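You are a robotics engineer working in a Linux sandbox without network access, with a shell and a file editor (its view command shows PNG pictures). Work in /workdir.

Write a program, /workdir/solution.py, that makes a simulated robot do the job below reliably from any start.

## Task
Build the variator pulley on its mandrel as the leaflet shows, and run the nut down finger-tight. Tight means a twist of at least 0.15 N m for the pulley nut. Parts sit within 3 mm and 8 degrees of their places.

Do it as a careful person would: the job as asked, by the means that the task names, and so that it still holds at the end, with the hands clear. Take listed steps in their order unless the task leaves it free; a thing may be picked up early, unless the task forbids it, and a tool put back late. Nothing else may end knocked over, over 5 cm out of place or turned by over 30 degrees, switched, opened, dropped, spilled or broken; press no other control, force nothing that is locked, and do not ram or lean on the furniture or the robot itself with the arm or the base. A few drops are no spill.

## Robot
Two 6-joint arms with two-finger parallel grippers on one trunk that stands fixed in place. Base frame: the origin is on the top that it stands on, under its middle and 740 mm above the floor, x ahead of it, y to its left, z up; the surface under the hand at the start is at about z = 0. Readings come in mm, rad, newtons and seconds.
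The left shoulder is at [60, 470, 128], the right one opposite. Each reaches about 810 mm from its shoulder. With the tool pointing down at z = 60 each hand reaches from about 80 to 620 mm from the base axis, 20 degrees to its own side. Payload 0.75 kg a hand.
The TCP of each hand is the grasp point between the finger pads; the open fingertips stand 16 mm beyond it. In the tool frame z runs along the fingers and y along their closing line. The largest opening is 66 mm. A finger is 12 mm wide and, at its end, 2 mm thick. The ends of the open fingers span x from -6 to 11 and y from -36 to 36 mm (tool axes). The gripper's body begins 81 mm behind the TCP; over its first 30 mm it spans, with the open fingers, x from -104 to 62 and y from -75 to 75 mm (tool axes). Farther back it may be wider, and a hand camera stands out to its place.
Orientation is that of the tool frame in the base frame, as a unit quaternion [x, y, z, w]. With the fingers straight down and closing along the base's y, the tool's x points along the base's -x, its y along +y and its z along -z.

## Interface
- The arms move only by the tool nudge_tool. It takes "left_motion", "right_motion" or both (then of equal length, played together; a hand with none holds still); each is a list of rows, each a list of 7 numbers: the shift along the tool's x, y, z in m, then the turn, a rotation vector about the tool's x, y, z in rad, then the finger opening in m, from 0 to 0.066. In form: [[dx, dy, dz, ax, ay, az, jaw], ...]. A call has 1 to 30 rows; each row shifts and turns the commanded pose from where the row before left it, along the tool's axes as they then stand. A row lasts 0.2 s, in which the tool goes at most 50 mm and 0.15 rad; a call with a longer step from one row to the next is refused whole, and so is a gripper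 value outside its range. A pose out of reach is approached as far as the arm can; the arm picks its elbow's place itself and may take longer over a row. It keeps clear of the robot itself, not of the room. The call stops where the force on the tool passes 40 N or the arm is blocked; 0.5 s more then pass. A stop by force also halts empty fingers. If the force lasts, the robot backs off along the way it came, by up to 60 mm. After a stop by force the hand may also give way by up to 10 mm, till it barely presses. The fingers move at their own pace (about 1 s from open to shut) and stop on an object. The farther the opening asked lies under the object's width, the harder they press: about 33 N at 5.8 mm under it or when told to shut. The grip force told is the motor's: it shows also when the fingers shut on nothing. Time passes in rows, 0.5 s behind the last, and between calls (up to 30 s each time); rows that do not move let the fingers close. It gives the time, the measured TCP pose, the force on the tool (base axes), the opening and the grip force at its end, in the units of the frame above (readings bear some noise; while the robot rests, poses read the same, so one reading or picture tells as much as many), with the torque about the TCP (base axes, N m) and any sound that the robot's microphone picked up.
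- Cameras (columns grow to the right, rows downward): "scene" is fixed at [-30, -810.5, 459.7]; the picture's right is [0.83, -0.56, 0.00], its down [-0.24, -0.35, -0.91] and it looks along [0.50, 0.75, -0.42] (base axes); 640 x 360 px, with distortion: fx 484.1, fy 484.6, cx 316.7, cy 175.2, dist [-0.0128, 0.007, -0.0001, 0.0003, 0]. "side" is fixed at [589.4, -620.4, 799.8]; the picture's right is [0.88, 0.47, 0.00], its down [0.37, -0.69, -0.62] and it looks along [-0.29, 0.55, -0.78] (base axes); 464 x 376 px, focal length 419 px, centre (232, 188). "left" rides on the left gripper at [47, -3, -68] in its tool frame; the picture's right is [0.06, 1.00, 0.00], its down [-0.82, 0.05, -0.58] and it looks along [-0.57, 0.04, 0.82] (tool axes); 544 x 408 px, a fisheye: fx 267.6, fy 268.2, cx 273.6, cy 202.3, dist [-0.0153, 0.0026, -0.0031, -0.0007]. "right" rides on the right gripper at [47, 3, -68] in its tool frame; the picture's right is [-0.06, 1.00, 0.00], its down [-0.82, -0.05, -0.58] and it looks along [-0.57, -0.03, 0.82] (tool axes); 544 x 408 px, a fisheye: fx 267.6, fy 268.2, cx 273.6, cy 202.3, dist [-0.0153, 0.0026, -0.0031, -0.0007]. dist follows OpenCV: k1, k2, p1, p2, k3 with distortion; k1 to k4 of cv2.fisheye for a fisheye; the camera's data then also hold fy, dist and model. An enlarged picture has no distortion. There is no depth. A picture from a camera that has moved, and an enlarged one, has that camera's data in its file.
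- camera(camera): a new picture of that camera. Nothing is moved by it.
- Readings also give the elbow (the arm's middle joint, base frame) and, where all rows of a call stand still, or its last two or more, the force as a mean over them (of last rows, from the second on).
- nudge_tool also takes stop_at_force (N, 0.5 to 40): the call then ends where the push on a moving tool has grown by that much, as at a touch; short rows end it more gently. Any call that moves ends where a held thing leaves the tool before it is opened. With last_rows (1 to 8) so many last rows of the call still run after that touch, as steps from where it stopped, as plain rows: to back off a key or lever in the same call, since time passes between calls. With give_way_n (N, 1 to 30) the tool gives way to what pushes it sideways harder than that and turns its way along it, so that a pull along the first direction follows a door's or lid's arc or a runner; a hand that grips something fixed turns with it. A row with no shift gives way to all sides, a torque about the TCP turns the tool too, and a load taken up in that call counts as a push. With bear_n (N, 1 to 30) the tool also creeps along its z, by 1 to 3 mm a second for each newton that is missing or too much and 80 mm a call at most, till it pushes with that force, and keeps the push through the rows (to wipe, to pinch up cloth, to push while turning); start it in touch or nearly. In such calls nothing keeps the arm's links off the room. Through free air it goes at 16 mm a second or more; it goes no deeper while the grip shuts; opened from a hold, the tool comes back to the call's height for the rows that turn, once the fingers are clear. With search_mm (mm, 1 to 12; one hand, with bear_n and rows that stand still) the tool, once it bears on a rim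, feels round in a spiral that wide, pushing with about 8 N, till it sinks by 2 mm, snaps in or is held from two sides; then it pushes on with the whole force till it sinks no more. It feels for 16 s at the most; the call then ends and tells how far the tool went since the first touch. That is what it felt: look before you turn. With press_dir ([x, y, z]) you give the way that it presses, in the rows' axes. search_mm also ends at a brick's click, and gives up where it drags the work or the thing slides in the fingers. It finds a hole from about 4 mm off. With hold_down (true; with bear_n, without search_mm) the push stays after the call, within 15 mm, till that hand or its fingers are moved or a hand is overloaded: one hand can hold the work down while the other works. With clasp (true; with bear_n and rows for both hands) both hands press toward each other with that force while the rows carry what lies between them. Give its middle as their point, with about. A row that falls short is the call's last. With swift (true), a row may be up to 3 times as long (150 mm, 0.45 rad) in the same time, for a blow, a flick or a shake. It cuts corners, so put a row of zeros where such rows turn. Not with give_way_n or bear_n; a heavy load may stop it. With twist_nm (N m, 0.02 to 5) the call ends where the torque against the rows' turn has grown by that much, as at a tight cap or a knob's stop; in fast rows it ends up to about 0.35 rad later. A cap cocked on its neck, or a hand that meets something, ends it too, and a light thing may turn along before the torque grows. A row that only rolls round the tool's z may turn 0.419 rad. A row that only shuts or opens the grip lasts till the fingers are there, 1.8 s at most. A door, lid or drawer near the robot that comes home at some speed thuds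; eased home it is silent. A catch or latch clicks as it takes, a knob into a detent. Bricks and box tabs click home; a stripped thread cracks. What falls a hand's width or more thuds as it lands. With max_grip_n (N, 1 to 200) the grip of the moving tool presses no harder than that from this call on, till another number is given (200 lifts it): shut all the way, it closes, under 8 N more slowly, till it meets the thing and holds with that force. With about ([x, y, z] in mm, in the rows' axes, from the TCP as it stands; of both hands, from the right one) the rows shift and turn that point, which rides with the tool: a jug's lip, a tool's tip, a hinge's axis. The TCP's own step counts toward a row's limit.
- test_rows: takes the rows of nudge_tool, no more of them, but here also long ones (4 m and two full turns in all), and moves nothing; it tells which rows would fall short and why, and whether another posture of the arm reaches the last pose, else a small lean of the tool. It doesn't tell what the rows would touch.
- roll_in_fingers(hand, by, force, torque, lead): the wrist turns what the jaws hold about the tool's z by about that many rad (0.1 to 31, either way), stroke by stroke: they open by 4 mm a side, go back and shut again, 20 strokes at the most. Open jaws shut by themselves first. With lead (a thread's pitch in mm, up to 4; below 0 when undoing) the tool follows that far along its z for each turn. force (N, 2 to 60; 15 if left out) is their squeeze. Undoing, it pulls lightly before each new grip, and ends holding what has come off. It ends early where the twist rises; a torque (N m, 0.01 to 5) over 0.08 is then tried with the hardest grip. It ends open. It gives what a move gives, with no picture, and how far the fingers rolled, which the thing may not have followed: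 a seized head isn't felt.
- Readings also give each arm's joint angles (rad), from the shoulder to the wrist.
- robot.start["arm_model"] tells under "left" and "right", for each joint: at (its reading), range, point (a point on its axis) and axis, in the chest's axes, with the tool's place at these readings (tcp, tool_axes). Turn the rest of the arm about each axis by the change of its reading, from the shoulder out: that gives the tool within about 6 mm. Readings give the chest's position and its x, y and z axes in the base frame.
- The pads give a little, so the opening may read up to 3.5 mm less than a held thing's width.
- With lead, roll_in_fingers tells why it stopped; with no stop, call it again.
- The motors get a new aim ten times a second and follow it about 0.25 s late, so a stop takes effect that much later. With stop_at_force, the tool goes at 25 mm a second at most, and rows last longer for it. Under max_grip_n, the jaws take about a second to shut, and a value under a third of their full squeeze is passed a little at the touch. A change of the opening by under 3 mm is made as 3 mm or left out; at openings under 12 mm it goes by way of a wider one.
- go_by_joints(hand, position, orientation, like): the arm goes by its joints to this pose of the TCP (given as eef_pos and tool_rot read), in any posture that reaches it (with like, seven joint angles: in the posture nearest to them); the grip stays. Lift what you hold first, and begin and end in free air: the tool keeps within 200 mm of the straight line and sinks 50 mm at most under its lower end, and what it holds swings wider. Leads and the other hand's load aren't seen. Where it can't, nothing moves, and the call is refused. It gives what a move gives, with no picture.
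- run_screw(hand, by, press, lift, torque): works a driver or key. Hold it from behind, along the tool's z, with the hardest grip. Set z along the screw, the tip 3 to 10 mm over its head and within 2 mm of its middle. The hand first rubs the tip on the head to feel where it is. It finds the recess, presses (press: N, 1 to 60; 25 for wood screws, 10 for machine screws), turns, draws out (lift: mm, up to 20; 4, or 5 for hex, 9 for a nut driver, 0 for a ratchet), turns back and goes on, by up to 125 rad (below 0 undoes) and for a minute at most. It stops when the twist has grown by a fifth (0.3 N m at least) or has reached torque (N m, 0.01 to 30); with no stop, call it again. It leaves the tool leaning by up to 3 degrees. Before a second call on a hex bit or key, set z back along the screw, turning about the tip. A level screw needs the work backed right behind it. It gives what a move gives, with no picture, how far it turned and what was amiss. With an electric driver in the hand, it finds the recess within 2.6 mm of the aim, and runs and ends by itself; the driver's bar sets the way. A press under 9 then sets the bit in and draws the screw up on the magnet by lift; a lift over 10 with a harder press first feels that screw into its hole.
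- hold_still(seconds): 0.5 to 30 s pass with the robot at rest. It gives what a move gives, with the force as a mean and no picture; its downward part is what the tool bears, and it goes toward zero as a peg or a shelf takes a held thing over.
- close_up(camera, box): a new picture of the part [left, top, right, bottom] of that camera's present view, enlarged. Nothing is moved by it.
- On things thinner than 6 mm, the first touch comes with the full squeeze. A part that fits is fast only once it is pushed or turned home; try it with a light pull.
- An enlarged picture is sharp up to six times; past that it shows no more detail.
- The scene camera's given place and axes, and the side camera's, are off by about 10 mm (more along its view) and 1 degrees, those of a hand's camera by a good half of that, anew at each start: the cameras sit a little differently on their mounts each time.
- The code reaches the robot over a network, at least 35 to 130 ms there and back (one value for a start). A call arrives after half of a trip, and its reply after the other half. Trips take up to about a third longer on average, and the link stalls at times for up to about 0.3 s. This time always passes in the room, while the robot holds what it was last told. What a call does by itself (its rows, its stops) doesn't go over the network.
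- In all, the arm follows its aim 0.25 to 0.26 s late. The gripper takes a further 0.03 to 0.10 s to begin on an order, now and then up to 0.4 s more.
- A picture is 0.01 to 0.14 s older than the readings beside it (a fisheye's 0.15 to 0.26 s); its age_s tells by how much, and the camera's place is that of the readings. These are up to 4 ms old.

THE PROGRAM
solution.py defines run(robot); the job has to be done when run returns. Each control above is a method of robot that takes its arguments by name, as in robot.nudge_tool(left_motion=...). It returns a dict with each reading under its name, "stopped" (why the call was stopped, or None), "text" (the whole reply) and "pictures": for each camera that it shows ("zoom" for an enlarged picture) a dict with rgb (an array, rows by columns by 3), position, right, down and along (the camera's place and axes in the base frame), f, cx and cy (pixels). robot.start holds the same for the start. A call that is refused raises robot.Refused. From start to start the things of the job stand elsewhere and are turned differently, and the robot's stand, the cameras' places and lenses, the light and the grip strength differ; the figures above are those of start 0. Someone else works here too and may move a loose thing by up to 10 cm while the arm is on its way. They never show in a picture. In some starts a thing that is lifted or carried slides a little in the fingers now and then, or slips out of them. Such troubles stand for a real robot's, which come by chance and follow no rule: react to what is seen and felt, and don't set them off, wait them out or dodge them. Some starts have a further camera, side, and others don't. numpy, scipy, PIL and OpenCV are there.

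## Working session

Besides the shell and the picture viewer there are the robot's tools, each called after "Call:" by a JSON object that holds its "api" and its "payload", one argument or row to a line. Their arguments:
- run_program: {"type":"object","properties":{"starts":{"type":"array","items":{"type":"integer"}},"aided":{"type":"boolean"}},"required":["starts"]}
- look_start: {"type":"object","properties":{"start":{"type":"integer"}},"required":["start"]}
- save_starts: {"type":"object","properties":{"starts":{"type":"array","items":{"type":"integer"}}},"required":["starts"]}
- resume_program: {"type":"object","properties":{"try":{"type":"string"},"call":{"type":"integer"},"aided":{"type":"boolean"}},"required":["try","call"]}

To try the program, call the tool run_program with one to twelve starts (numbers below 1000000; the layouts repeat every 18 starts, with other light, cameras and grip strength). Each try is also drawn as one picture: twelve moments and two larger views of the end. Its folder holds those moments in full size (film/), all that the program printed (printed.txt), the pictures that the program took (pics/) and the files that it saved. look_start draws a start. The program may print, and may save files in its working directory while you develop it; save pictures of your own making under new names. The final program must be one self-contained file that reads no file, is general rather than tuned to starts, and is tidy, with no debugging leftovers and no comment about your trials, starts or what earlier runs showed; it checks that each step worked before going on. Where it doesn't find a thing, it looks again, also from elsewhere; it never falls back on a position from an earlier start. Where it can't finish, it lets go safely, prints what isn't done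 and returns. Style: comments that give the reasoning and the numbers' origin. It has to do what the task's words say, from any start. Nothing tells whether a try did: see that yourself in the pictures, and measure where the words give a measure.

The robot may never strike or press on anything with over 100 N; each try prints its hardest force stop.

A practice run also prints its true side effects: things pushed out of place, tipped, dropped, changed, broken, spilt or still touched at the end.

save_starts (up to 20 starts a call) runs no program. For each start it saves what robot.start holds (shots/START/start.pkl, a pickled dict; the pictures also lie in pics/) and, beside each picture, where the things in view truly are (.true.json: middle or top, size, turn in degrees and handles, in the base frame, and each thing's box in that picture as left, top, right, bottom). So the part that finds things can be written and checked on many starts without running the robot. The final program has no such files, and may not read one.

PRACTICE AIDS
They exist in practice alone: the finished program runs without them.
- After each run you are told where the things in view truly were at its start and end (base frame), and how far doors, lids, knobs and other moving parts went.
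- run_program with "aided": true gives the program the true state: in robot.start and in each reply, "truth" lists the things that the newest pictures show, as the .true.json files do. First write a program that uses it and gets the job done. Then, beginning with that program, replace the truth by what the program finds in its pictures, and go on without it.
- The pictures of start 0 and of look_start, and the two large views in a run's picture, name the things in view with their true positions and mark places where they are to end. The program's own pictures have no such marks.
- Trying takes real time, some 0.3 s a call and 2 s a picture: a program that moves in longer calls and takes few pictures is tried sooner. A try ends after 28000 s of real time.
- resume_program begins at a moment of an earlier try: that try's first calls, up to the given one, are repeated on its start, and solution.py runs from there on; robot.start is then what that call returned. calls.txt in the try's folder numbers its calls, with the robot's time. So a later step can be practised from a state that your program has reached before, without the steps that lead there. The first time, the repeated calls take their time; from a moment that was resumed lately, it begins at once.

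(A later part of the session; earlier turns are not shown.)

View /workdir/v/a.png

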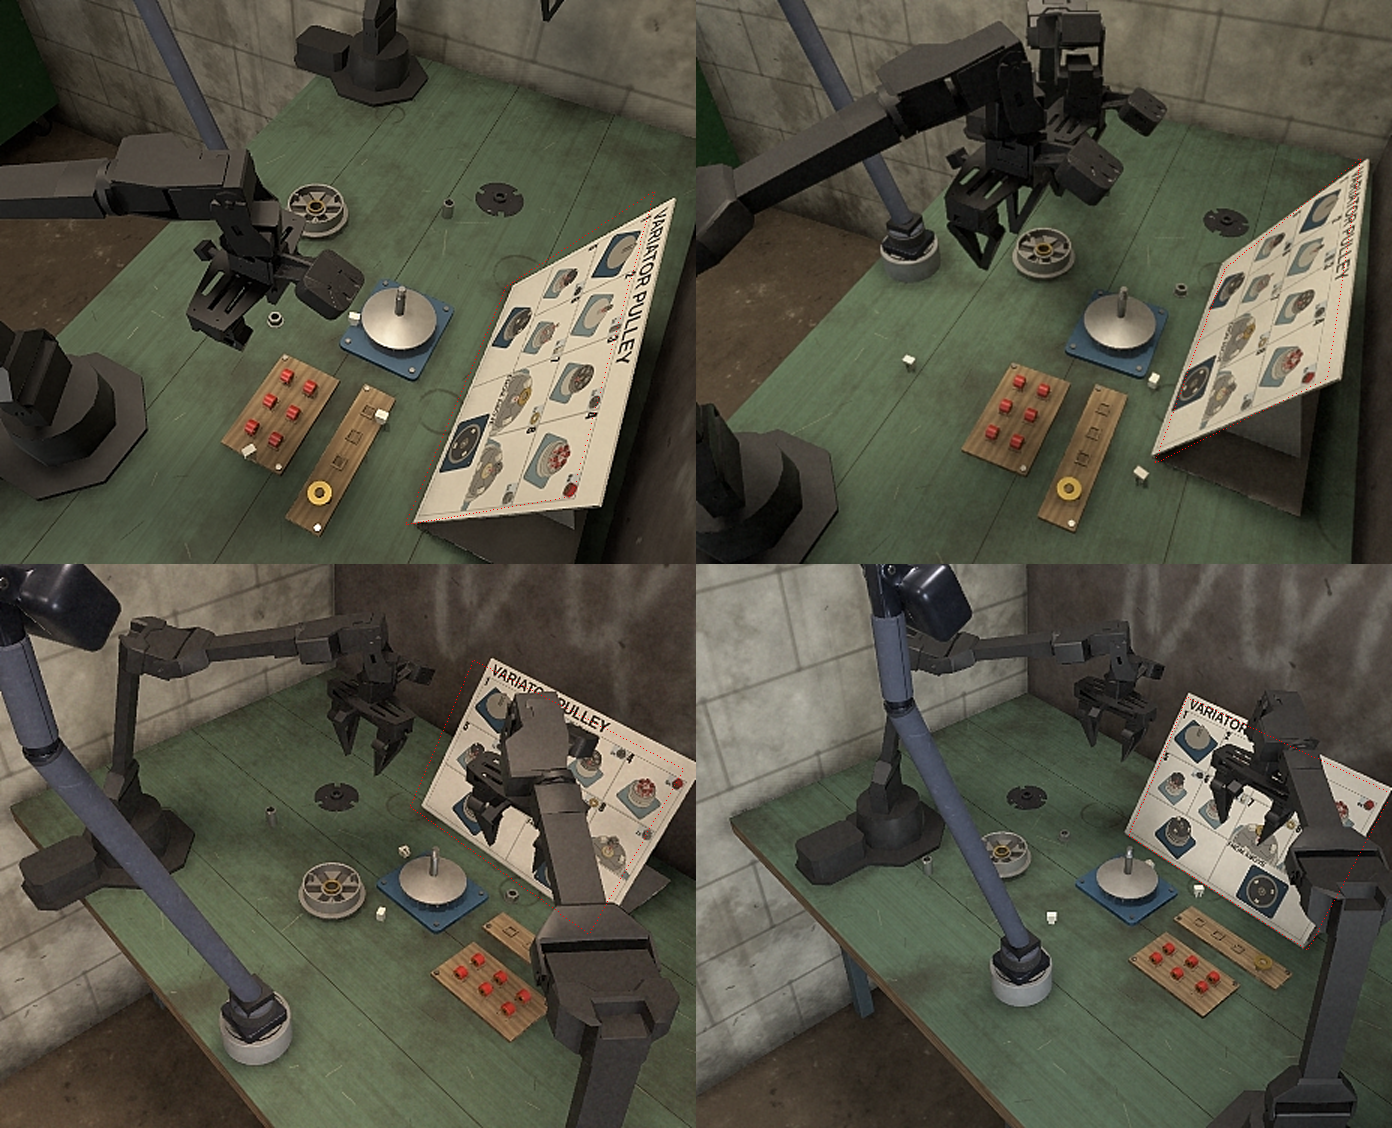

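```bash
cd /workdir && ls && cat src/a_geom.py && cat src/b_view.py
```

```text
c1.py
c5.py
dev.py
e.py
g1.py
m2.py
m3.py
m4.py
m5.py
m6.py
mk.sh
mont.py
old
pics
runs
shots
solution.py
src
start0
tr.py
v
x1.py
import collections
import functools
import itertools
import math

import cv2
import numpy as np
from scipy import ndimage
from scipy.spatial.transform import Rotation

DEG = math.pi / 180
X, Y, Z = np.eye(3)


# --------------------------------------------------------------------------
# Poses are 4x4 matrices; lengths are in mm.
# --------------------------------------------------------------------------

def rot(vector):
    return cv2.Rodrigues(np.asarray(vector, float))[0]


def rotvec(matrix):
    m = matrix
    sine = np.array([m[2, 1] - m[1, 2], m[0, 2] - m[2, 0], m[1, 0] - m[0, 1]]) / 2
    cosine, size = (m[0, 0] + m[1, 1] + m[2, 2] - 1) / 2, math.sqrt(sine @ sine)
    if cosine < -0.99:
        return Rotation.from_matrix(m[:3, :3]).as_rotvec()
    return sine * (math.atan2(size, cosine) / size if size > 1e-12 else 1.0)


def pose(position=(0, 0, 0), rotation=np.eye(3)):
    out = np.eye(4)
    out[:3, :3], out[:3, 3] = rotation, position
    return out


def turned(vector, about=(0, 0, 0)):
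    """The pose that turns by a rotation vector round a point."""
    rotation = rot(vector)
    return pose(about - rotation @ about, rotation)


def upright(position, yaw=0.0):
    return pose(position, rot(Z * yaw))


def inv(p):
    return pose(-p[:3, :3].T @ p[:3, 3], p[:3, :3].T)


def apply(p, points):
    return np.asarray(points, float) @ p[:3, :3].T + p[:3, 3]


def unit(v):
    v = np.asarray(v, float)
    return v / (np.linalg.norm(v, axis=-1, keepdims=True) + 1e-12)


def norm(v):
    return float(np.linalg.norm(v))


def wrap(angle, period=2 * math.pi):
    return (angle + period / 2) % period - period / 2


def heading(v):
    return math.atan2(v[1], v[0])


def polar(radius, angle, z=0.0):
    return np.array([radius * math.cos(angle), radius * math.sin(angle), z])


def angle_between(a, b):
    return math.acos(np.clip(unit(a) @ unit(b), -1, 1))


def swing(a, b):
    """Rotation vector of the shortest turn from direction a to direction b."""
    return unit(np.cross(a, b)) * angle_between(a, b)


def difference(a, b):
    """Shift and turn, in the outer axes, that lead from pose b to pose a."""
    return np.r_[a[:3, 3] - b[:3, 3], rotvec(a[:3, :3] @ b[:3, :3].T)]


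def displaced(p, step):
    return pose(p[:3, 3] + step[:3], rot(step[3:]) @ p[:3, :3])


# --------------------------------------------------------------------------
# Shapes: triangles that hide things, and edges that show in a picture.
# --------------------------------------------------------------------------

NOTHING = np.zeros((0, 3, 3))


class Shape:
    def __init__(self):
        self.triangles = NOTHING
        self.points = np.zeros((0, 3))
        self.tangents = np.zeros((0, 3))
        self.cylinders = []

    def line(self, a, b, step=1.0):
        a, b = np.asarray(a, float), np.asarray(b, float)
        count = max(1, round(norm(b - a) / step))
        share = (np.arange(count)[:, None] + 0.5) / count
        return self._edge(a + share * (b - a), np.tile(unit(b - a), (count, 1)))

    def outline(self, corners, step=1.0):
        for a, b in zip(corners, np.roll(corners, -1, axis=0)):
            self.line(a, b, step)
        return self

    def circle(self, radius, z, step=1.0, start=0.0, end=2 * math.pi):
        count = max(3, round((end - start) * radius / step))
        a = start + (end - start) * (np.arange(count) + 0.5) / count
        return self._edge(np.c_[radius * np.cos(a), radius * np.sin(a), np.full(count, z)],
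                          np.c_[-np.sin(a), np.cos(a), np.zeros(count)])

    def flanks(self, radius, low, high, step=1.0):
        """The two outline edges of a cylinder round z; they depend on the view."""
        self.cylinders.append((radius, np.arange(low + step / 2, high, step)))
        return self

    def lathe(self, profile, sides=24):
        """Surface of revolution round z through the (radius, z) points."""
        a = np.arange(sides) * 2 * math.pi / sides
        rings = [np.c_[r * np.cos(a), r * np.sin(a), np.full(sides, z)] for r, z in profile]
        for lower, upper in zip(rings, rings[1:]):
            self._band(lower, upper)
        return self

    def block(self, lower, upper):
        """Solid between two convex polygons with matching corners."""
        lower, upper = np.asarray(lower, float), np.asarray(upper, float)
        self._band(lower, upper)
        for cap in (lower, upper):
            self._faces([cap[[0, i, i + 1]] for i in range(1, len(cap) - 1)])
        return self

    def box(self, low, high):
        (x0, y0, z0), (x1, y1, z1) = low, high
        return self.block(rectangle(x0, x1, y0, y1, z0), rectangle(x0, x1, y0, y1, z1))

    def add(self, other, placement):
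        self._faces(apply(placement, other.triangles))
        return self._edge(apply(placement, other.points), other.tangents @ placement[:3, :3].T)

    def samples(self, eye):
        """Edge points and their directions for an eye given in the shape's own frame."""
        points, tangents = [self.points], [self.tangents]
        reach = math.hypot(eye[0], eye[1])
        for radius, heights in self.cylinders:
            if reach > 1.5 * radius:
                for side in (-1, 1):
                    foot = polar(radius, heading(eye) + side * math.acos(radius / reach))
                    points.append(foot + heights[:, None] * Z)
                    tangents.append(np.tile(Z, (len(heights), 1)))
        return np.vstack(points), np.vstack(tangents)

    def _edge(self, points, tangents):
        self.points = np.vstack([self.points, points])
        self.tangents = np.vstack([self.tangents, tangents])
        return self

    def _faces(self, triangles):
        self.triangles = np.concatenate([self.triangles, np.reshape(triangles, (-1, 3, 3))])

    def _band(self, lower, upper):
        lower_next, upper_next = np.roll(lower, -1, axis=0), np.roll(upper, -1, axis=0)
        self._faces(np.stack([lower, lower_next, upper_next], axis=1))
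        self._faces(np.stack([lower, upper_next, upper], axis=1))


def rectangle(x0, x1, y0, y1, z):
    return np.array([[x0, y0, z], [x1, y0, z], [x1, y1, z], [x0, y1, z]], float)


def hexagon(radius, z):
    return np.array([polar(radius, i * 60 * DEG, z) for i in range(6)])


def first_hit(eye, rays, triangles):
    """Distance along each unit ray to the nearest triangle (inf where there is none)."""
    if not len(triangles) or not len(rays):
        return np.full(len(rays), np.inf)
    a, b, c = np.moveaxis(triangles - eye, 1, 0)
    walls = [np.cross(a, b), np.cross(b, c), np.cross(c, a)]
    volume = np.einsum('ij,ij->i', a, walls[1])
    u, v, w = (np.float32(rays) @ np.float32(wall.T * np.sign(volume)) for wall in walls)
    ray, face = np.nonzero((u > 0) & (v > 0) & (w > 0))
    out = np.full(len(rays), np.inf)
    np.minimum.at(out, ray, np.abs(volume[face]) / (u[ray, face] + v[ray, face] + w[ray, face]))
    return out


# --------------------------------------------------------------------------
# Pictures, and fitting a shape's edges to them.
# --------------------------------------------------------------------------

EDGE_FLOOR = 0.16   # colour step (root of 8-bit values, over 2 px) that stands out of the grain


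class Lens:
    """Projection of one picture, in the camera's own frame."""

    def __init__(self, picture):
        self.focal = np.array([picture['f'], picture.get('fy', picture['f'])], float)
        self.centre = np.array([picture['cx'], picture['cy']], float) - 0.5
        self.model, self.dist = picture.get('model'), picture.get('dist')
        self.size = np.array(picture['rgb'].shape[1::-1])

    def _radius(self, angle):
        """Distance from the picture's centre, in focal lengths, of a ray so far off the axis."""
        if self.model == 'fisheye':
            return angle * np.polyval([*self.dist[::-1], 1], angle ** 2)
        r = np.tan(np.minimum(angle, 1.5))
        return r * np.polyval([self.dist[1], self.dist[0], 1], r ** 2) if self.model else r

    def pixels(self, points):
        side = np.linalg.norm(points[..., :2], axis=-1, keepdims=True) + 1e-9
        radius = self._radius(np.arctan2(side, points[..., 2:]))
        return points[..., :2] / side * radius * self.focal + self.centre

    def rays(self, pixels):
        flat = (pixels - self.centre) / self.focal
        angles = np.linspace(0, 1.4, 1400)
        angle = np.interp(np.linalg.norm(flat, axis=-1, keepdims=True), self._radius(angles), angles)
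        return np.concatenate([unit(flat) * np.sin(angle), np.cos(angle)], axis=-1)

    def shows(self, pixels, margin=2):
        inside = np.all((pixels >= margin) & (pixels <= self.size - 1 - margin), axis=-1)
        if self.model == 'fisheye':  # the image circle ends 1.07 focal lengths out
            inside &= np.linalg.norm((pixels - self.centre) / self.focal, axis=-1) < 1.03
        return inside


def stated_pose(picture):
    u, _, vt = np.linalg.svd(np.column_stack([picture[k] for k in ('right', 'down', 'along')]))
    return pose(picture['position'], u @ vt)


def lookup(image, pixels):
    """Bilinear values of an image at an (n, m, 2) array of pixel places."""
    return cv2.remap(image, np.float32(pixels), None, cv2.INTER_LINEAR, borderMode=cv2.BORDER_REPLICATE)


class View:
    """A picture with its lens and the camera's pose."""

    def __init__(self, picture, camera):
        self.lens, self.camera, self.rgb = Lens(picture), camera, picture['rgb']
        # The square root evens out contrast between lit and shaded places.
        self.tone = cv2.GaussianBlur(np.sqrt(np.float32(self.rgb) + 4), (0, 0), 0.8)
        self.blockers = NOTHING

    @property
    def eye(self):
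        return self.camera[:3, 3]

    def pixels(self, points):
        return self.lens.pixels(apply(inv(self.camera), points))

    def rays(self, pixels):
        return self.lens.rays(np.asarray(pixels, float)) @ self.camera[:3, :3].T

    def on_level(self, pixels, z):
        rays = self.rays(pixels)
        return self.eye + rays * (z - self.eye[2]) / np.minimum(rays[..., 2:], -1e-3)

    def scale(self, point):
        """Pixels per mm at a point, across the line of sight."""
        across = unit(np.cross(point - self.eye, self.camera[:3, 1]))
        return norm(self.pixels(point + across) - self.pixels(point))

    def sees(self, points, triangles, slack=0.7):
        """Which points lie in the picture with nothing in front of them."""
        seen = self.lens.shows(self.pixels(points))
        offsets = points[seen] - self.eye
        hit = first_hit(self.eye, unit(offsets), np.concatenate([triangles, self.blockers]))
        seen[seen] = hit > np.linalg.norm(offsets, axis=1) - slack
        return seen

    def edge_samples(self, shape, placement, hiding=NOTHING, most=1500):
        """The shape's visible edge points and their directions."""
        points, tangents = shape.samples(apply(inv(placement), self.eye))
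        chosen = slice(None, None, math.ceil(len(points) / most))
        points, tangents = apply(placement, points[chosen]), tangents[chosen] @ placement[:3, :3].T
        seen = self.sees(points, np.concatenate([apply(placement, shape.triangles), hiding]))
        seen &= np.abs(np.sum(unit(points - self.eye) * tangents, axis=1)) < 0.985
        return points[seen], tangents[seen]

    def edge_normals(self, points, tangents):
        """Pixel places of edge points, and the unit normals of the edges there."""
        pixels = self.pixels(points)
        along = unit(self.pixels(points + 0.1 * tangents) - pixels)
        return pixels, np.stack([-along[..., 1], along[..., 0]], axis=-1)

    def find_edges(self, pixels, normals, reach, keep=3):
        """Offsets along each normal of the strongest colour steps, and their strengths."""
        step = max(0.5, reach / 24)
        count = math.ceil(reach / step) + 3
        offsets = np.arange(-count, count + 1) * step
        along = np.c_[normals[:, 1], -normals[:, 0]][:, None]
        line = pixels[:, None] + normals[:, None] * offsets[:, None]
        profile = sum(lookup(self.tone, line + along * shift) for shift in (-3, -1.5, 0, 1.5, 3)) / 5
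        lag = max(1, round(1 / step))
        slope = np.linalg.norm(profile[:, 2 * lag:] - profile[:, :-2 * lag], axis=2)
        before, here, after = slope[:, :-2], slope[:, 1:-1], slope[:, 2:]
        peaks = np.where((here > before) & (here >= after) & (here > EDGE_FLOOR), here, 0)
        place = offsets[lag + 1:-lag - 1] + step * 0.5 * (after - before) / np.maximum(2 * here - before - after, 1e-6)
        best = np.argsort(-peaks, axis=1)[:, :keep]
        return np.take_along_axis(place, best, 1), np.take_along_axis(peaks, best, 1)

    def edge_maps(self):
        """For each of eight directions, how clear an edge lies near each place (at half size)."""
        small = cv2.resize(self.tone, None, fx=0.5, fy=0.5, interpolation=cv2.INTER_AREA)
        gx, gy = (cv2.Sobel(small, -1, a, 1 - a) / 4 for a in (1, 0))
        maps = []
        for angle in np.arange(8) * math.pi / 8:
            c, s = math.cos(angle), math.sin(angle)
            clear = np.linalg.norm(c * gx + s * gy, axis=2) - 1.5 * np.linalg.norm(s * gx - c * gy, axis=2)
            clear = cv2.dilate(np.maximum(clear - EDGE_FLOOR, 0), np.ones((3, 3)))
            maps.append(clear / (clear + 4 * EDGE_FLOOR))
        return np.array(maps)

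    def slide(self, shape, placement, reach, hiding=NOTHING):
        """Shift a shape across the view, by up to reach mm, to where its edges agree best."""
        points, tangents = self.edge_samples(shape, placement, hiding, most=160)
        if len(points) < 12:
            return 0.0, placement
        pixels, normals = self.edge_normals(points, tangents)
        middle = points.mean(axis=0)
        r = math.ceil(reach * self.scale(middle) / 2)
        maps = np.pad(self.edge_maps, ((0, 0), (r, r + 1), (r, r + 1)))
        kinds = np.round(np.arctan2(normals[:, 1], normals[:, 0]) * 8 / math.pi).astype(int) % 8
        score = sum(maps[kind, v:v + 2 * r + 1, u:u + 2 * r + 1]
                    for kind, (u, v) in zip(kinds, np.int32(pixels / 2 + 0.25)))
        score = cv2.GaussianBlur(score / len(points), (0, 0), 0.8)
        shift = 2.0 * (np.array(np.unravel_index(score.argmax(), score.shape))[::-1] - r)
        moved = self.eye + self.rays(self.pixels(middle) + shift) * norm(middle - self.eye)
        return float(score.max()), pose(moved - middle) @ placement


def edge_weights(misfit, strength, spread):
    """How much each candidate edge counts, given how far it lies from the model's edge."""
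    like = np.minimum(strength / (4 * EDGE_FLOOR), 1) * np.exp(-0.5 * (misfit / spread) ** 2)
    return like / (like.sum(axis=1, keepdims=True) + 0.15)


Fit = collections.namedtuple('Fit', 'pose match information')


def fit_edges(sights, start, spread, frame=None, expected=None, reaches=(8, 5, 3, 2)):
    """Move a pose till the shape's edges lie on the pictures' edges.

    sights: (view, shape, triangles that hide it) for each picture.
    spread: how far the pose may be from the expected one, in mm along and degrees round
    the axes of frame (by default the base's axes through the shape's origin).
    match is the share of the visible edges that were found.
    """
    expected = start if expected is None else expected
    frame = pose(start[:3, 3]) if frame is None else frame
    prior = np.diag(1 / (np.array(spread) * [1, 1, 1, DEG, DEG, DEG]) ** 2)
    current, match, information = start, 0.0, np.zeros((6, 6))
    for reach in reaches:
        found = []
        for view, shape, hiding in sights:
            points, tangents = view.edge_samples(shape, current, hiding)
            if len(points) >= 12:
                pixels, normals = view.edge_normals(points, tangents)
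                across = unit(np.cross(tangents, points - view.eye))
                gain = np.sum((view.pixels(points + 0.1 * across) - pixels) * normals, axis=1) / 0.1
                slope = across * gain[:, None] @ frame[:3, :3]
                # Neighbouring samples share their errors: the shape is good to about 0.06 mm, an edge
                # to half a pixel, and a picture is worth some forty independent samples.
                trust = min(1, 40 / len(points)) / (0.5 ** 2 + (0.06 * gain) ** 2)
                found.append((np.c_[slope, np.cross(apply(inv(frame), points), slope)], trust,
                              *view.find_edges(pixels, normals, reach)))
        if not found:
            return Fit(start, 0.0, np.zeros((6, 6)))
        jacobian, trust, offsets, strengths = (np.concatenate(column) for column in zip(*found))
        so_far = difference(inv(frame) @ current @ inv(expected) @ frame, np.eye(4))
        step = np.zeros(6)
        for share in (2, 2, 3, 3, 4, 4):
            weights = edge_weights(offsets - (jacobian @ step)[:, None], strengths, max(reach / share, 0.8))
            information = jacobian.T @ (jacobian * (trust * weights.sum(axis=1))[:, None])
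            step = np.linalg.solve(information + prior,
                                   jacobian.T @ (trust * np.sum(weights * offsets, axis=1)) - prior @ so_far)
        match = float(weights.sum(axis=1).mean())
        current = frame @ pose(step[:3], rot(step[3:])) @ inv(frame) @ current
    return Fit(current, match, information)
```

```bash
cd /workdir && cat src/c_parts.py src/d_kin.py src/e_arm.py
```

```text
# --------------------------------------------------------------------------
# The things, as measured from enlarged pictures. A part has z along its axis
# (or up, as it is built in) and its origin at the middle of its foot.
# --------------------------------------------------------------------------

SEAT_Z = 44.4          # top of the fixed face's cone, on which the bush stands
TIP_Z = 101.9          # end of the mandrel's thread
BUSH_HEIGHT = 33.0
PLATE_HEIGHT = 10.6
WASHER_HEIGHT = 3.0
RIB_TOP = 38.0         # above the sliding face's foot, like its rim
TIP = pose((3.3, 0, 16), rot(Y * 4.05 * DEG))   # middle of the fingers' ends, and their lean, in the tool


def mandrel_shape():
    shape = Shape().box((-64, -74, 0), (64, 74, 9.6))
    bolt = Shape().block(hexagon(4.2, 10), hexagon(4.2, 13.5)).outline(hexagon(4.2, 13.5), 1.4)
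    for sx, sy in itertools.product((-1, 1), repeat=2):
        shape.add(bolt, upright((sx * 53, sy * 63, 0), 90 * DEG))
    for side in (-1, 1):
        shape.line((side * 64.6, -62, 9.3), (side * 64.6, 62, 9.3), 3)
        shape.line((-52, side * 74.8, 9.3), (52, side * 74.8, 9.3), 3)
    shape.lathe([(0, 29.3), (56, 29.3), (56, 32.2), (40, 36.2), (6.85, SEAT_Z)], 32)
    shape.lathe([(6.85, SEAT_Z), (6.85, 86.6), (5.95, 87.6), (5.95, 100.4), (4.9, TIP_Z), (0, TIP_Z)], 16)
    shape.circle(56, 32.2, 2.5).circle(56, 29.3, 5).circle(6.85, SEAT_Z).circle(4.9, TIP_Z, 0.6)
    return shape.flanks(6.85, 46, 86).flanks(5.95, 89, 100, 0.7)


def bush_shape():
    h = BUSH_HEIGHT
    shape = Shape().lathe([(7.05, 0), (9.2, 0), (10, 0.9), (10, h - 0.9), (9.2, h), (7.05, h), (7.05, 0)])
    for rim, end in ((0.9, 0), (h - 0.9, h)):
        shape.circle(10, rim, 0.7).circle(9.2, end, 0.7).circle(7.05, end, 0.5)
    return shape.flanks(10, 1, h - 1, 0.5)


def face_shape():
    """The sliding face, with a rib on x and the roller channels at 30, 90, ... degrees."""
    shape = Shape().lathe([(14, 0), (56, 10), (56, 12.6), (48, 12.6), (48, RIB_TOP), (44.6, RIB_TOP),
                           (44.6, 18.2), (17.6, 12)], 36)
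    shape.lathe([(17.6, 12), (17.6, 24.2), (14, 24.2), (14, 31.2), (11.2, 31.2), (10.16, 30.2), (10.16, 0), (14, 0)])
    shape.circle(56, 12.6, 3).circle(48, RIB_TOP, 2).circle(44.6, RIB_TOP, 2)
    shape.circle(14, 31.2).circle(11.2, 31.2).circle(17.6, 24.2, 2).circle(14, 24.2, 2)

    def wedge(channel, z):
        half = (43.3 - 2 * channel) * math.tan(30 * DEG)
        return np.array([(2 * channel, 0, z), (43.3, -half, z), (43.3, half, z)])

    wall = Shape().block(wedge(7.62, 12), wedge(7.62, 21.2)).block(wedge(8.62, 21.2), wedge(8.62, 22.2))
    point, left, right = wedge(8.62, 22.2)
    wall.line(point, left, 1.5).line(point, right, 1.5)
    rib = Shape().box((36.4, -2, 22.2), (44.6, 2, 36.1))
    rib.block(rectangle(36.4, 44.6, -2, 2, 36.1), rectangle(36.4, 44.6, -1.07, 1.07, RIB_TOP))
    rib.line((36.4, -1.07, RIB_TOP), (36.4, 1.07, RIB_TOP), 0.4)
    for side in (-1, 1):
        rib.line((36.4, side * 2, 36.1), (44.6, side * 2, 36.1), 0.7)
        rib.line((36.4, side * 1.07, RIB_TOP), (44.6, side * 1.07, RIB_TOP), 0.7)
        rib.line((36.4, side * 2, 22.2), (36.4, side * 2, 36.1), 0.7)
    for i in range(6):
        shape.add(wall, turned(Z * i * 60 * DEG))
    for i in range(3):
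        shape.add(rib, turned(Z * i * 120 * DEG))
    return shape


def plate_shape():
    """The ramp plate, with a notch on x."""
    radius, thick, half, bottom = 43.7, 2.5, 5.73, 31.2
    gap, mouth = math.asin(half / radius), math.sqrt(radius ** 2 - half ** 2)
    sector = np.array([polar(radius, a) for a in np.linspace(gap, 120 * DEG - gap, 10)]
                      + [polar(9, 90 * DEG - 9.5 * DEG), polar(9, 30 * DEG + 9.5 * DEG)])
    third = Shape().block(sector, sector + Z * thick).box((7.15, -half, 0), (bottom, half, thick))
    third.circle(radius, thick, 1.5, gap, 120 * DEG - gap).circle(radius, 0, 3, gap, 120 * DEG - gap)
    for z in (0, thick):
        third.line((bottom, -half, z), (bottom, half, z), 0.7)
        for side in (-1, 1):
            third.line((bottom, side * half, z), (mouth, side * half, z), 0.7)
    pad = Shape().box((17.5, -5.1, thick), (38.7, 5.1, 3.9)).outline(rectangle(17.5, 38.7, -5.1, 5.1, 3.9), 3)
    shape = Shape().lathe([(12, 0), (12, PLATE_HEIGHT), (7.15, PLATE_HEIGHT), (7.15, 0)])
    for i in range(3):
        shape.add(third, turned(Z * i * 120 * DEG))
    for i in range(6):
        shape.add(pad, turned(Z * (30 + i * 60) * DEG))
    return shape.circle(12, PLATE_HEIGHT, 0.7).circle(7.15, PLATE_HEIGHT, 0.5).circle(12, thick)


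def roller_shape():
    """A roller, with its origin in its middle."""
    shape = Shape().lathe([(0, -7), (8.2, -7), (9, -6.2), (9, 6.2), (8.2, 7), (0, 7)], 20).flanks(9, -6, 6, 0.35)
    for end in (-1, 1):
        shape.circle(9, end * 6.2, 0.7).circle(8.2, end * 7, 0.7).circle(6.6, end * 7.1).circle(3, end * 7.1)
    return shape


def guide_shape():
    """A slide guide: a head 11 x 16 on two legs, with the slot for the rib open toward x."""
    shape = Shape().box((-5.5, -8, 13), (5.5, 8, 20)).box((-5.5, -8, 10), (-1.5, 8, 13))
    shape.box((-5.5, -5.1, 1.9), (-1.5, 5.1, 10)).box((-5.5, -4.1, 0), (-1.5, 4.1, 1.9))
    shape.outline(rectangle(-5.5, 5.5, -8, 8, 20), 0.5)
    edges = [((-5.5, -4.1, 0), (-5.5, 4.1, 0))]
    for s in (-1, 1):
        shape.box((-1.5, s * 2.28, 10), (5.5, s * 8, 13)).box((-1.5, s * 2.28, 1.9), (5.5, s * 5.1, 10))
        edges += [((-5.5, s * 8, 10), (5.5, s * 8, 10)), ((-5.5, s * 4.1, 0), (5.5, s * 4.1, 0)),
                  ((5.5, s * 2.28, 1.9), (5.5, s * 2.28, 13)), ((5.5, s * 2.28, 13), (5.5, 0, 13))]
        for x in (-5.5, 5.5):
            edges += [((x, s * 8, 10), (x, s * 8, 20)), ((x, s * 8, 10), (x, s * 5.1, 10)),
                      ((x, s * 5.1, 10), (x, s * 5.1, 1.9)), ((x, s * 5.1, 1.9), (x, s * 4.1, 0))]
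    for a, b in edges:
        shape.line(a, b, 0.5)
    return shape


def washer_shape():
    h = WASHER_HEIGHT
    shape = Shape().lathe([(6.13, 0), (15, 0), (15, h), (6.13, h), (6.13, 0)])
    for z in (0, h):
        shape.circle(15, z, 0.6).circle(6.13, z, 0.6)
    return shape


def nut_shape():
    """The flange nut, with corners on x and flats 19 mm apart across y."""
    shape = Shape().lathe([(6.14, 14), (6.14, 0), (12.5, 0), (12.5, 2.1), (9.5, 2.1)])
    shape.block(hexagon(10.95, 2.1), hexagon(10.95, 13.9)).outline(hexagon(10.6, 14), 0.5)
    for corner in hexagon(10.95, 0):
        shape.line(corner + Z * 2.1, corner + Z * 13.5, 0.7)
    shape.outline(hexagon(10.95, 2.1)).circle(12.5, 2.1, 0.7).circle(12.5, 0, 0.7)
    return shape.circle(6.14, 14, 0.5).circle(6.14, 0, 0.5)


def leaflet_shape():
    """The leaflet: an A3 sheet that leans back, with its origin in the middle of its foot."""
    shape = Shape()
    for low in np.arange(0, 1, 0.05):
        shape.block(rectangle(134 * low, 193, -210, 210, 265 * low),
                    rectangle(134 * (low + 0.05), 193, -210, 210, 265 * (low + 0.05)))
    return shape.outline(np.array([(0, -210, 0), (0, 210, 0), (134, 210, 265), (134, -210, 265)]), 6)


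def finger_ring(opening, side, back):
    """Corners of a finger's cross-section so far behind its end. The pads part a little toward the hand."""
    half, inner = 5.05 + 0.28 * back, opening / 2 - 0.14 + 0.1 * back
    return apply(TIP, rectangle(-half, half, side * inner, side * (inner + 1.6 + 0.354 * back), -back))


def fingers_shape(opening):
    shape = Shape()
    for side in (-1, 1):
        end, middle = finger_ring(opening, side, 0), finger_ring(opening, side, 45)
        shape.block(end, finger_ring(opening, side, 70)).outline(end, 0.4)
        for a, b in zip(end, middle):
            shape.line(a, b)
        window = finger_ring(opening, side, 17.7)[:2].mean(axis=0)   # point of the opening in the pad
        for share in (0.285, 0.715):
            shape.line(window, middle[0] + (middle[1] - middle[0]) * share)
    return shape


def turns(count):
    return [turned(Z * i * 2 * math.pi / count) for i in range(count)]


class Kind:
    """What is known of one sort of part.

    grips: (point between the fingers' ends, closing direction, width), in the part's frame.
    rests: the directions in the part that can point up when it lies still; the first is as built in.
    order: in how many turns round its z it looks the same (0 if it is round).
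    ends: whether it is the same with its ends swapped.
    """

    def __init__(self, name, count, shape, grips, rests, order, ends=False):
        self.name, self.count, self.shape, self.order = name, count, shape, order
        self.grips = [(np.array(point, float), closing, width) for point, closing, width in grips]
        self.rests = [unit(up) for up in rests]
        self.corners = np.unique(shape.triangles.reshape(-1, 3).round(2), axis=0)
        self.middle = Z * (self.corners[:, 2].min() + self.corners[:, 2].max()) / 2
        self.radius = float(np.linalg.norm(self.corners - self.middle, axis=1).max())
        self.swaps = [np.eye(4)] + [turned(Y * math.pi, self.middle)] * ends

    def resting(self, up, place, yaw):
        """The pose with that direction up and the part's middle over a place on the ground."""
        rotation = rot(Z * yaw) @ (rot(swing(up, Z)) if up[2] > -0.99 else rot(Y * math.pi))
        height = -((self.corners - self.middle) @ rotation[2]).min()
        return pose(place + Z * height - rotation @ self.middle, rotation)


def round_grips(z, width):
    return [(Z * z, polar(1, i * 15 * DEG), width) for i in range(12)]


# The fingers' ends go where they stay 2 mm or more above whatever the part stands on or in.
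BUSH = Kind('steel bush', 1, bush_shape(), round_grips(22, 20), [Z, X], 0, ends=True)
FACE = Kind('sliding face', 1, face_shape(), round_grips(26.7, 28), [Z], 3)
ROLLER = Kind('roller', 6, roller_shape(), [((0, 0, 0), Z, 14)] + round_grips(0, 18), [X, Z], 0, ends=True)
PLATE = Kind('ramp plate', 1, plate_shape(), round_grips(6, 24), [Z], 3)
GUIDE = Kind('slide guide', 3, guide_shape(), [((0, 0, 14.5), Y, 16), ((0, 0, 14.5), X, 11)],
             [Z, X, -X, (0, 1, 0.36), (0, -1, 0.36), -Z], 1)
WASHER = Kind('washer', 1, washer_shape(), round_grips(0.3, 30), [Z], 0, ends=True)
NUT = Kind('nut', 1, nut_shape(), [(Z * 6.5, polar(1, (30 + i * 60) * DEG), 19) for i in range(3)] + round_grips(3, 25),
           [Z, (0, 1, -0.21), -Z], 6)
KINDS = [BUSH, FACE, ROLLER, PLATE, GUIDE, WASHER, NUT]
MANDREL, LEAFLET = mandrel_shape(), leaflet_shape()


# --------------------------------------------------------------------------
# The arm's geometry: a two-link arm on a turntable, with a ball wrist.
# --------------------------------------------------------------------------

BASE, SHOULDER, ELBOW, FOREARM, WRIST, ROLL = range(6)
MOVING = [0, 1, 3, 4, 5, 6]               # the readings list seven joints; the third is fixed
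LEAST_BEND = 0.36   # rad; a straighter elbow's friction reads as a force near the robot's 40 N stop


def round_y(angle):
    c, s = math.cos(angle), math.sin(angle)
    return np.array([[c, 0, s], [0, 1, 0], [-s, 0, c]])


def round_z(angle):
    c, s = math.cos(angle), math.sin(angle)
    return np.array([[c, -s, 0], [s, c, 0], [0, 0, 1]])


class Chain:
    """Kinematics of one arm. Angles count the same way for both; the left one's readings are mirrored."""

    def __init__(self, start, side):
        model = start['arm_model'][side]
        points = np.array(model['point'])[MOVING]
        mirror = np.sign(model['axis'][0][2])
        self.signs = np.array([mirror, 1, 1, mirror, 1, mirror])
        self.limits = np.array(model['range'])[MOVING]
        self.shoulder = points[SHOULDER] + start['chest position']
        base, shoulder = (np.array(model['at'])[MOVING] * self.signs)[:2]
        self.upper = (round_z(base) @ round_y(shoulder)).T @ (points[ELBOW] - points[SHOULDER]) * (1, 0, 1)
        self.lower = norm(points[WRIST] - points[ELBOW])
        self.hand = norm(model['tcp'] - points[WRIST])

    def links(self, q):
        """The tool's pose, and a point on each joint's axis and that axis."""
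        table = round_z(q[BASE])
        elbow = self.shoulder + table @ round_y(q[SHOULDER]) @ self.upper
        forearm = table @ round_y(q[SHOULDER] + q[ELBOW]) @ round_z(q[FOREARM])
        wrist = elbow + self.lower * forearm[:, 2]
        tool = forearm @ round_y(q[WRIST]) @ round_z(q[ROLL])
        return (pose(wrist + self.hand * tool[:, 2], tool),
                np.array([self.shoulder, self.shoulder, elbow, wrist, wrist, wrist]),
                np.array([Z, table[:, 1], table[:, 1], forearm[:, 2], forearm[:, 1], tool[:, 2]]))

    def forward(self, q):
        return self.links(q)[0]

    def jacobian(self, q):
        tool, points, axes = self.links(q)
        return tool, np.vstack([np.cross(axes, tool[:3, 3] - points).T, axes.T])

    def inverse(self, tool):
        """Joint angles with the elbow up, or None if the wrist would be out of reach."""
        x, y, z = tool[:3, 3] - self.hand * tool[:3, 2] - self.shoulder
        upper, lean = norm(self.upper), math.atan2(self.upper[0], self.upper[2])
        cosine = (x * x + y * y + z * z - upper ** 2 - self.lower ** 2) / (2 * upper * self.lower)
        if abs(cosine) > 1:
            return None
        base, bend = math.atan2(y, x), math.acos(cosine)
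        shoulder = (math.atan2(math.hypot(x, y), z) - lean
                    - math.atan2(self.lower * math.sin(bend), upper + self.lower * cosine))
        m = (round_z(base) @ round_y(shoulder + bend + lean)).T @ tool[:3, :3]
        return np.array([base, shoulder, bend + lean, math.atan2(m[1, 2], m[0, 2]),
                         math.acos(np.clip(m[2, 2], -1, 1)), math.atan2(m[2, 1], -m[2, 0])])

    def reaching(self, tool):
        """Joint angles that put the TCP there, leaning the tool outward if the arm is too short otherwise."""
        upper = norm(self.upper)
        longest = math.sqrt(upper ** 2 + self.lower ** 2 + 2 * upper * self.lower * math.cos(LEAST_BEND))
        out = tool[:3, 3] - self.shoulder
        cosine = (out @ out + self.hand ** 2 - longest ** 2) / (2 * norm(out) * self.hand)
        if cosine > 1:
            return None
        lean = angle_between(tool[:3, 2], out) - math.acos(max(cosine, -1))
        if lean > 0:
            tool = turned(unit(np.cross(tool[:3, 2], out)) * lean, tool[:3, 3]) @ tool
        return self.inverse(tool)

    def allows(self, q, margin=0.12):
        """Whether the angles are within range, with room for the readings' offsets."""
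        return q is not None and bool(np.all((q > self.limits[:, 0] + margin) & (q < self.limits[:, 1] - margin)))


# --------------------------------------------------------------------------
# Driving an arm whose joints stick. A joint comes to rest at the edge of a
# friction band behind its aim, so the aim is put that far ahead of it.
# --------------------------------------------------------------------------

BAND_MIDDLE = np.array([0, -19, -1, 0, -3, 0]) / 1000     # rad, from slow ramps of each joint
BAND_HALF = np.array([2.8, 14, 6, 1.5, 3, 2.5]) / 1000
STANDS_STILL = np.array([0.4, 0.4, 1, 1.5, 0.8, 2]) / 1000  # smaller steps are not worth asking for
ROW_SHIFT, ROW_TURN = 45.0, 0.14                           # just inside the limits of one row
FULL_OPENING = 66.0


class Arm:
    def __init__(self, robot, side):
        self.robot, self.side, self.chain = robot, side, Chain(robot.start, side)
        self.offsets = np.zeros(6)      # true joint angles less their readings
        self.trim = np.zeros(6)         # what the friction model has been missing lately
        self.edge = np.array([1.0, -1, 1, 1, 1, 1])
        self.take(robot.start)
        self.opening = FULL_OPENING
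        self.resynchronise()

    def read(self, name):
        return self.reply[f'{self.side}_{name}']

    def take(self, reply):
        self.reply = reply
        self.stated = pose(self.read('eef_pos'), Rotation.from_quat(self.read('tool_rot')).as_matrix())
        # The angles read to about 0.4 mrad and the position to 0.1 mm; together they are finer.
        angles = np.array(self.read('joint angles'))[MOVING] * self.chain.signs
        tool, jacobian = self.chain.jacobian(angles)
        lever = jacobian[:3] / 0.1
        self.angles = angles + np.linalg.solve(lever.T @ lever + np.eye(6) / 0.0004 ** 2,
                                               lever.T @ (self.stated[:3, 3] - tool[:3, 3]) / 0.1)

    @property
    def q(self):
        return self.angles + self.offsets

    @property
    def tool(self):
        return self.chain.forward(self.q)

    def resynchronise(self):
        """Rows are steps from a commanded pose that is never told, so command a known one."""
        self.command, self.aim = self.stated, self.angles
        self.take(self.robot.go_by_joints(hand=self.side, position=self.read('eef_pos'),
                                          orientation=self.read('tool_rot')))

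    def send(self, aims, **options):
        """Command these joint angles one after another. Tells whether the arm was left to do so."""
        rows = []
        for aim in aims:
            step = difference(self.chain.forward(aim), self.command)
            count = max(1, math.ceil(norm(step[:3]) / ROW_SHIFT), math.ceil(norm(step[3:]) / ROW_TURN))
            for between in np.linspace(self.aim, aim, count + 1)[1:]:
                command = self.chain.forward(between)
                row = inv(self.command) @ command
                rows.append(np.r_[row[:3, 3] / 1000, rotvec(row), self.opening / 1000].tolist())
                self.command = command
            self.aim = aim
        for first in range(0, len(rows), 30):
            self.take(self.robot.nudge_tool(**{f'{self.side}_motion': rows[first:first + 30]}, **options))
            if self.reply['stopped']:
                self.command, self.aim = self.stated, self.angles
                return False
        return True

    def follow(self, path, rest=0, learn=True):
        """Take the true joint angles along a path, then stand still for so many rows."""
        aims, aim, anchor = [], self.aim, self.q
        asked = np.zeros(6, bool)
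        for q in path:
            moves = np.abs(q - anchor) > STANDS_STILL
            self.edge = np.where(moves, np.sign(q - anchor), self.edge)
            anchor, asked = np.where(moves, q, anchor), asked | moves
            aim = np.where(moves, q - self.offsets + BAND_MIDDLE + self.edge * BAND_HALF + self.trim, aim)
            aims.append(aim)
        done = self.send(aims + [aim] * rest)
        if done and learn:
            self.trim = np.clip(self.trim + LEARN * asked * (anchor - self.q), -0.03, 0.03)
        return done

LEARN = 0.6
```

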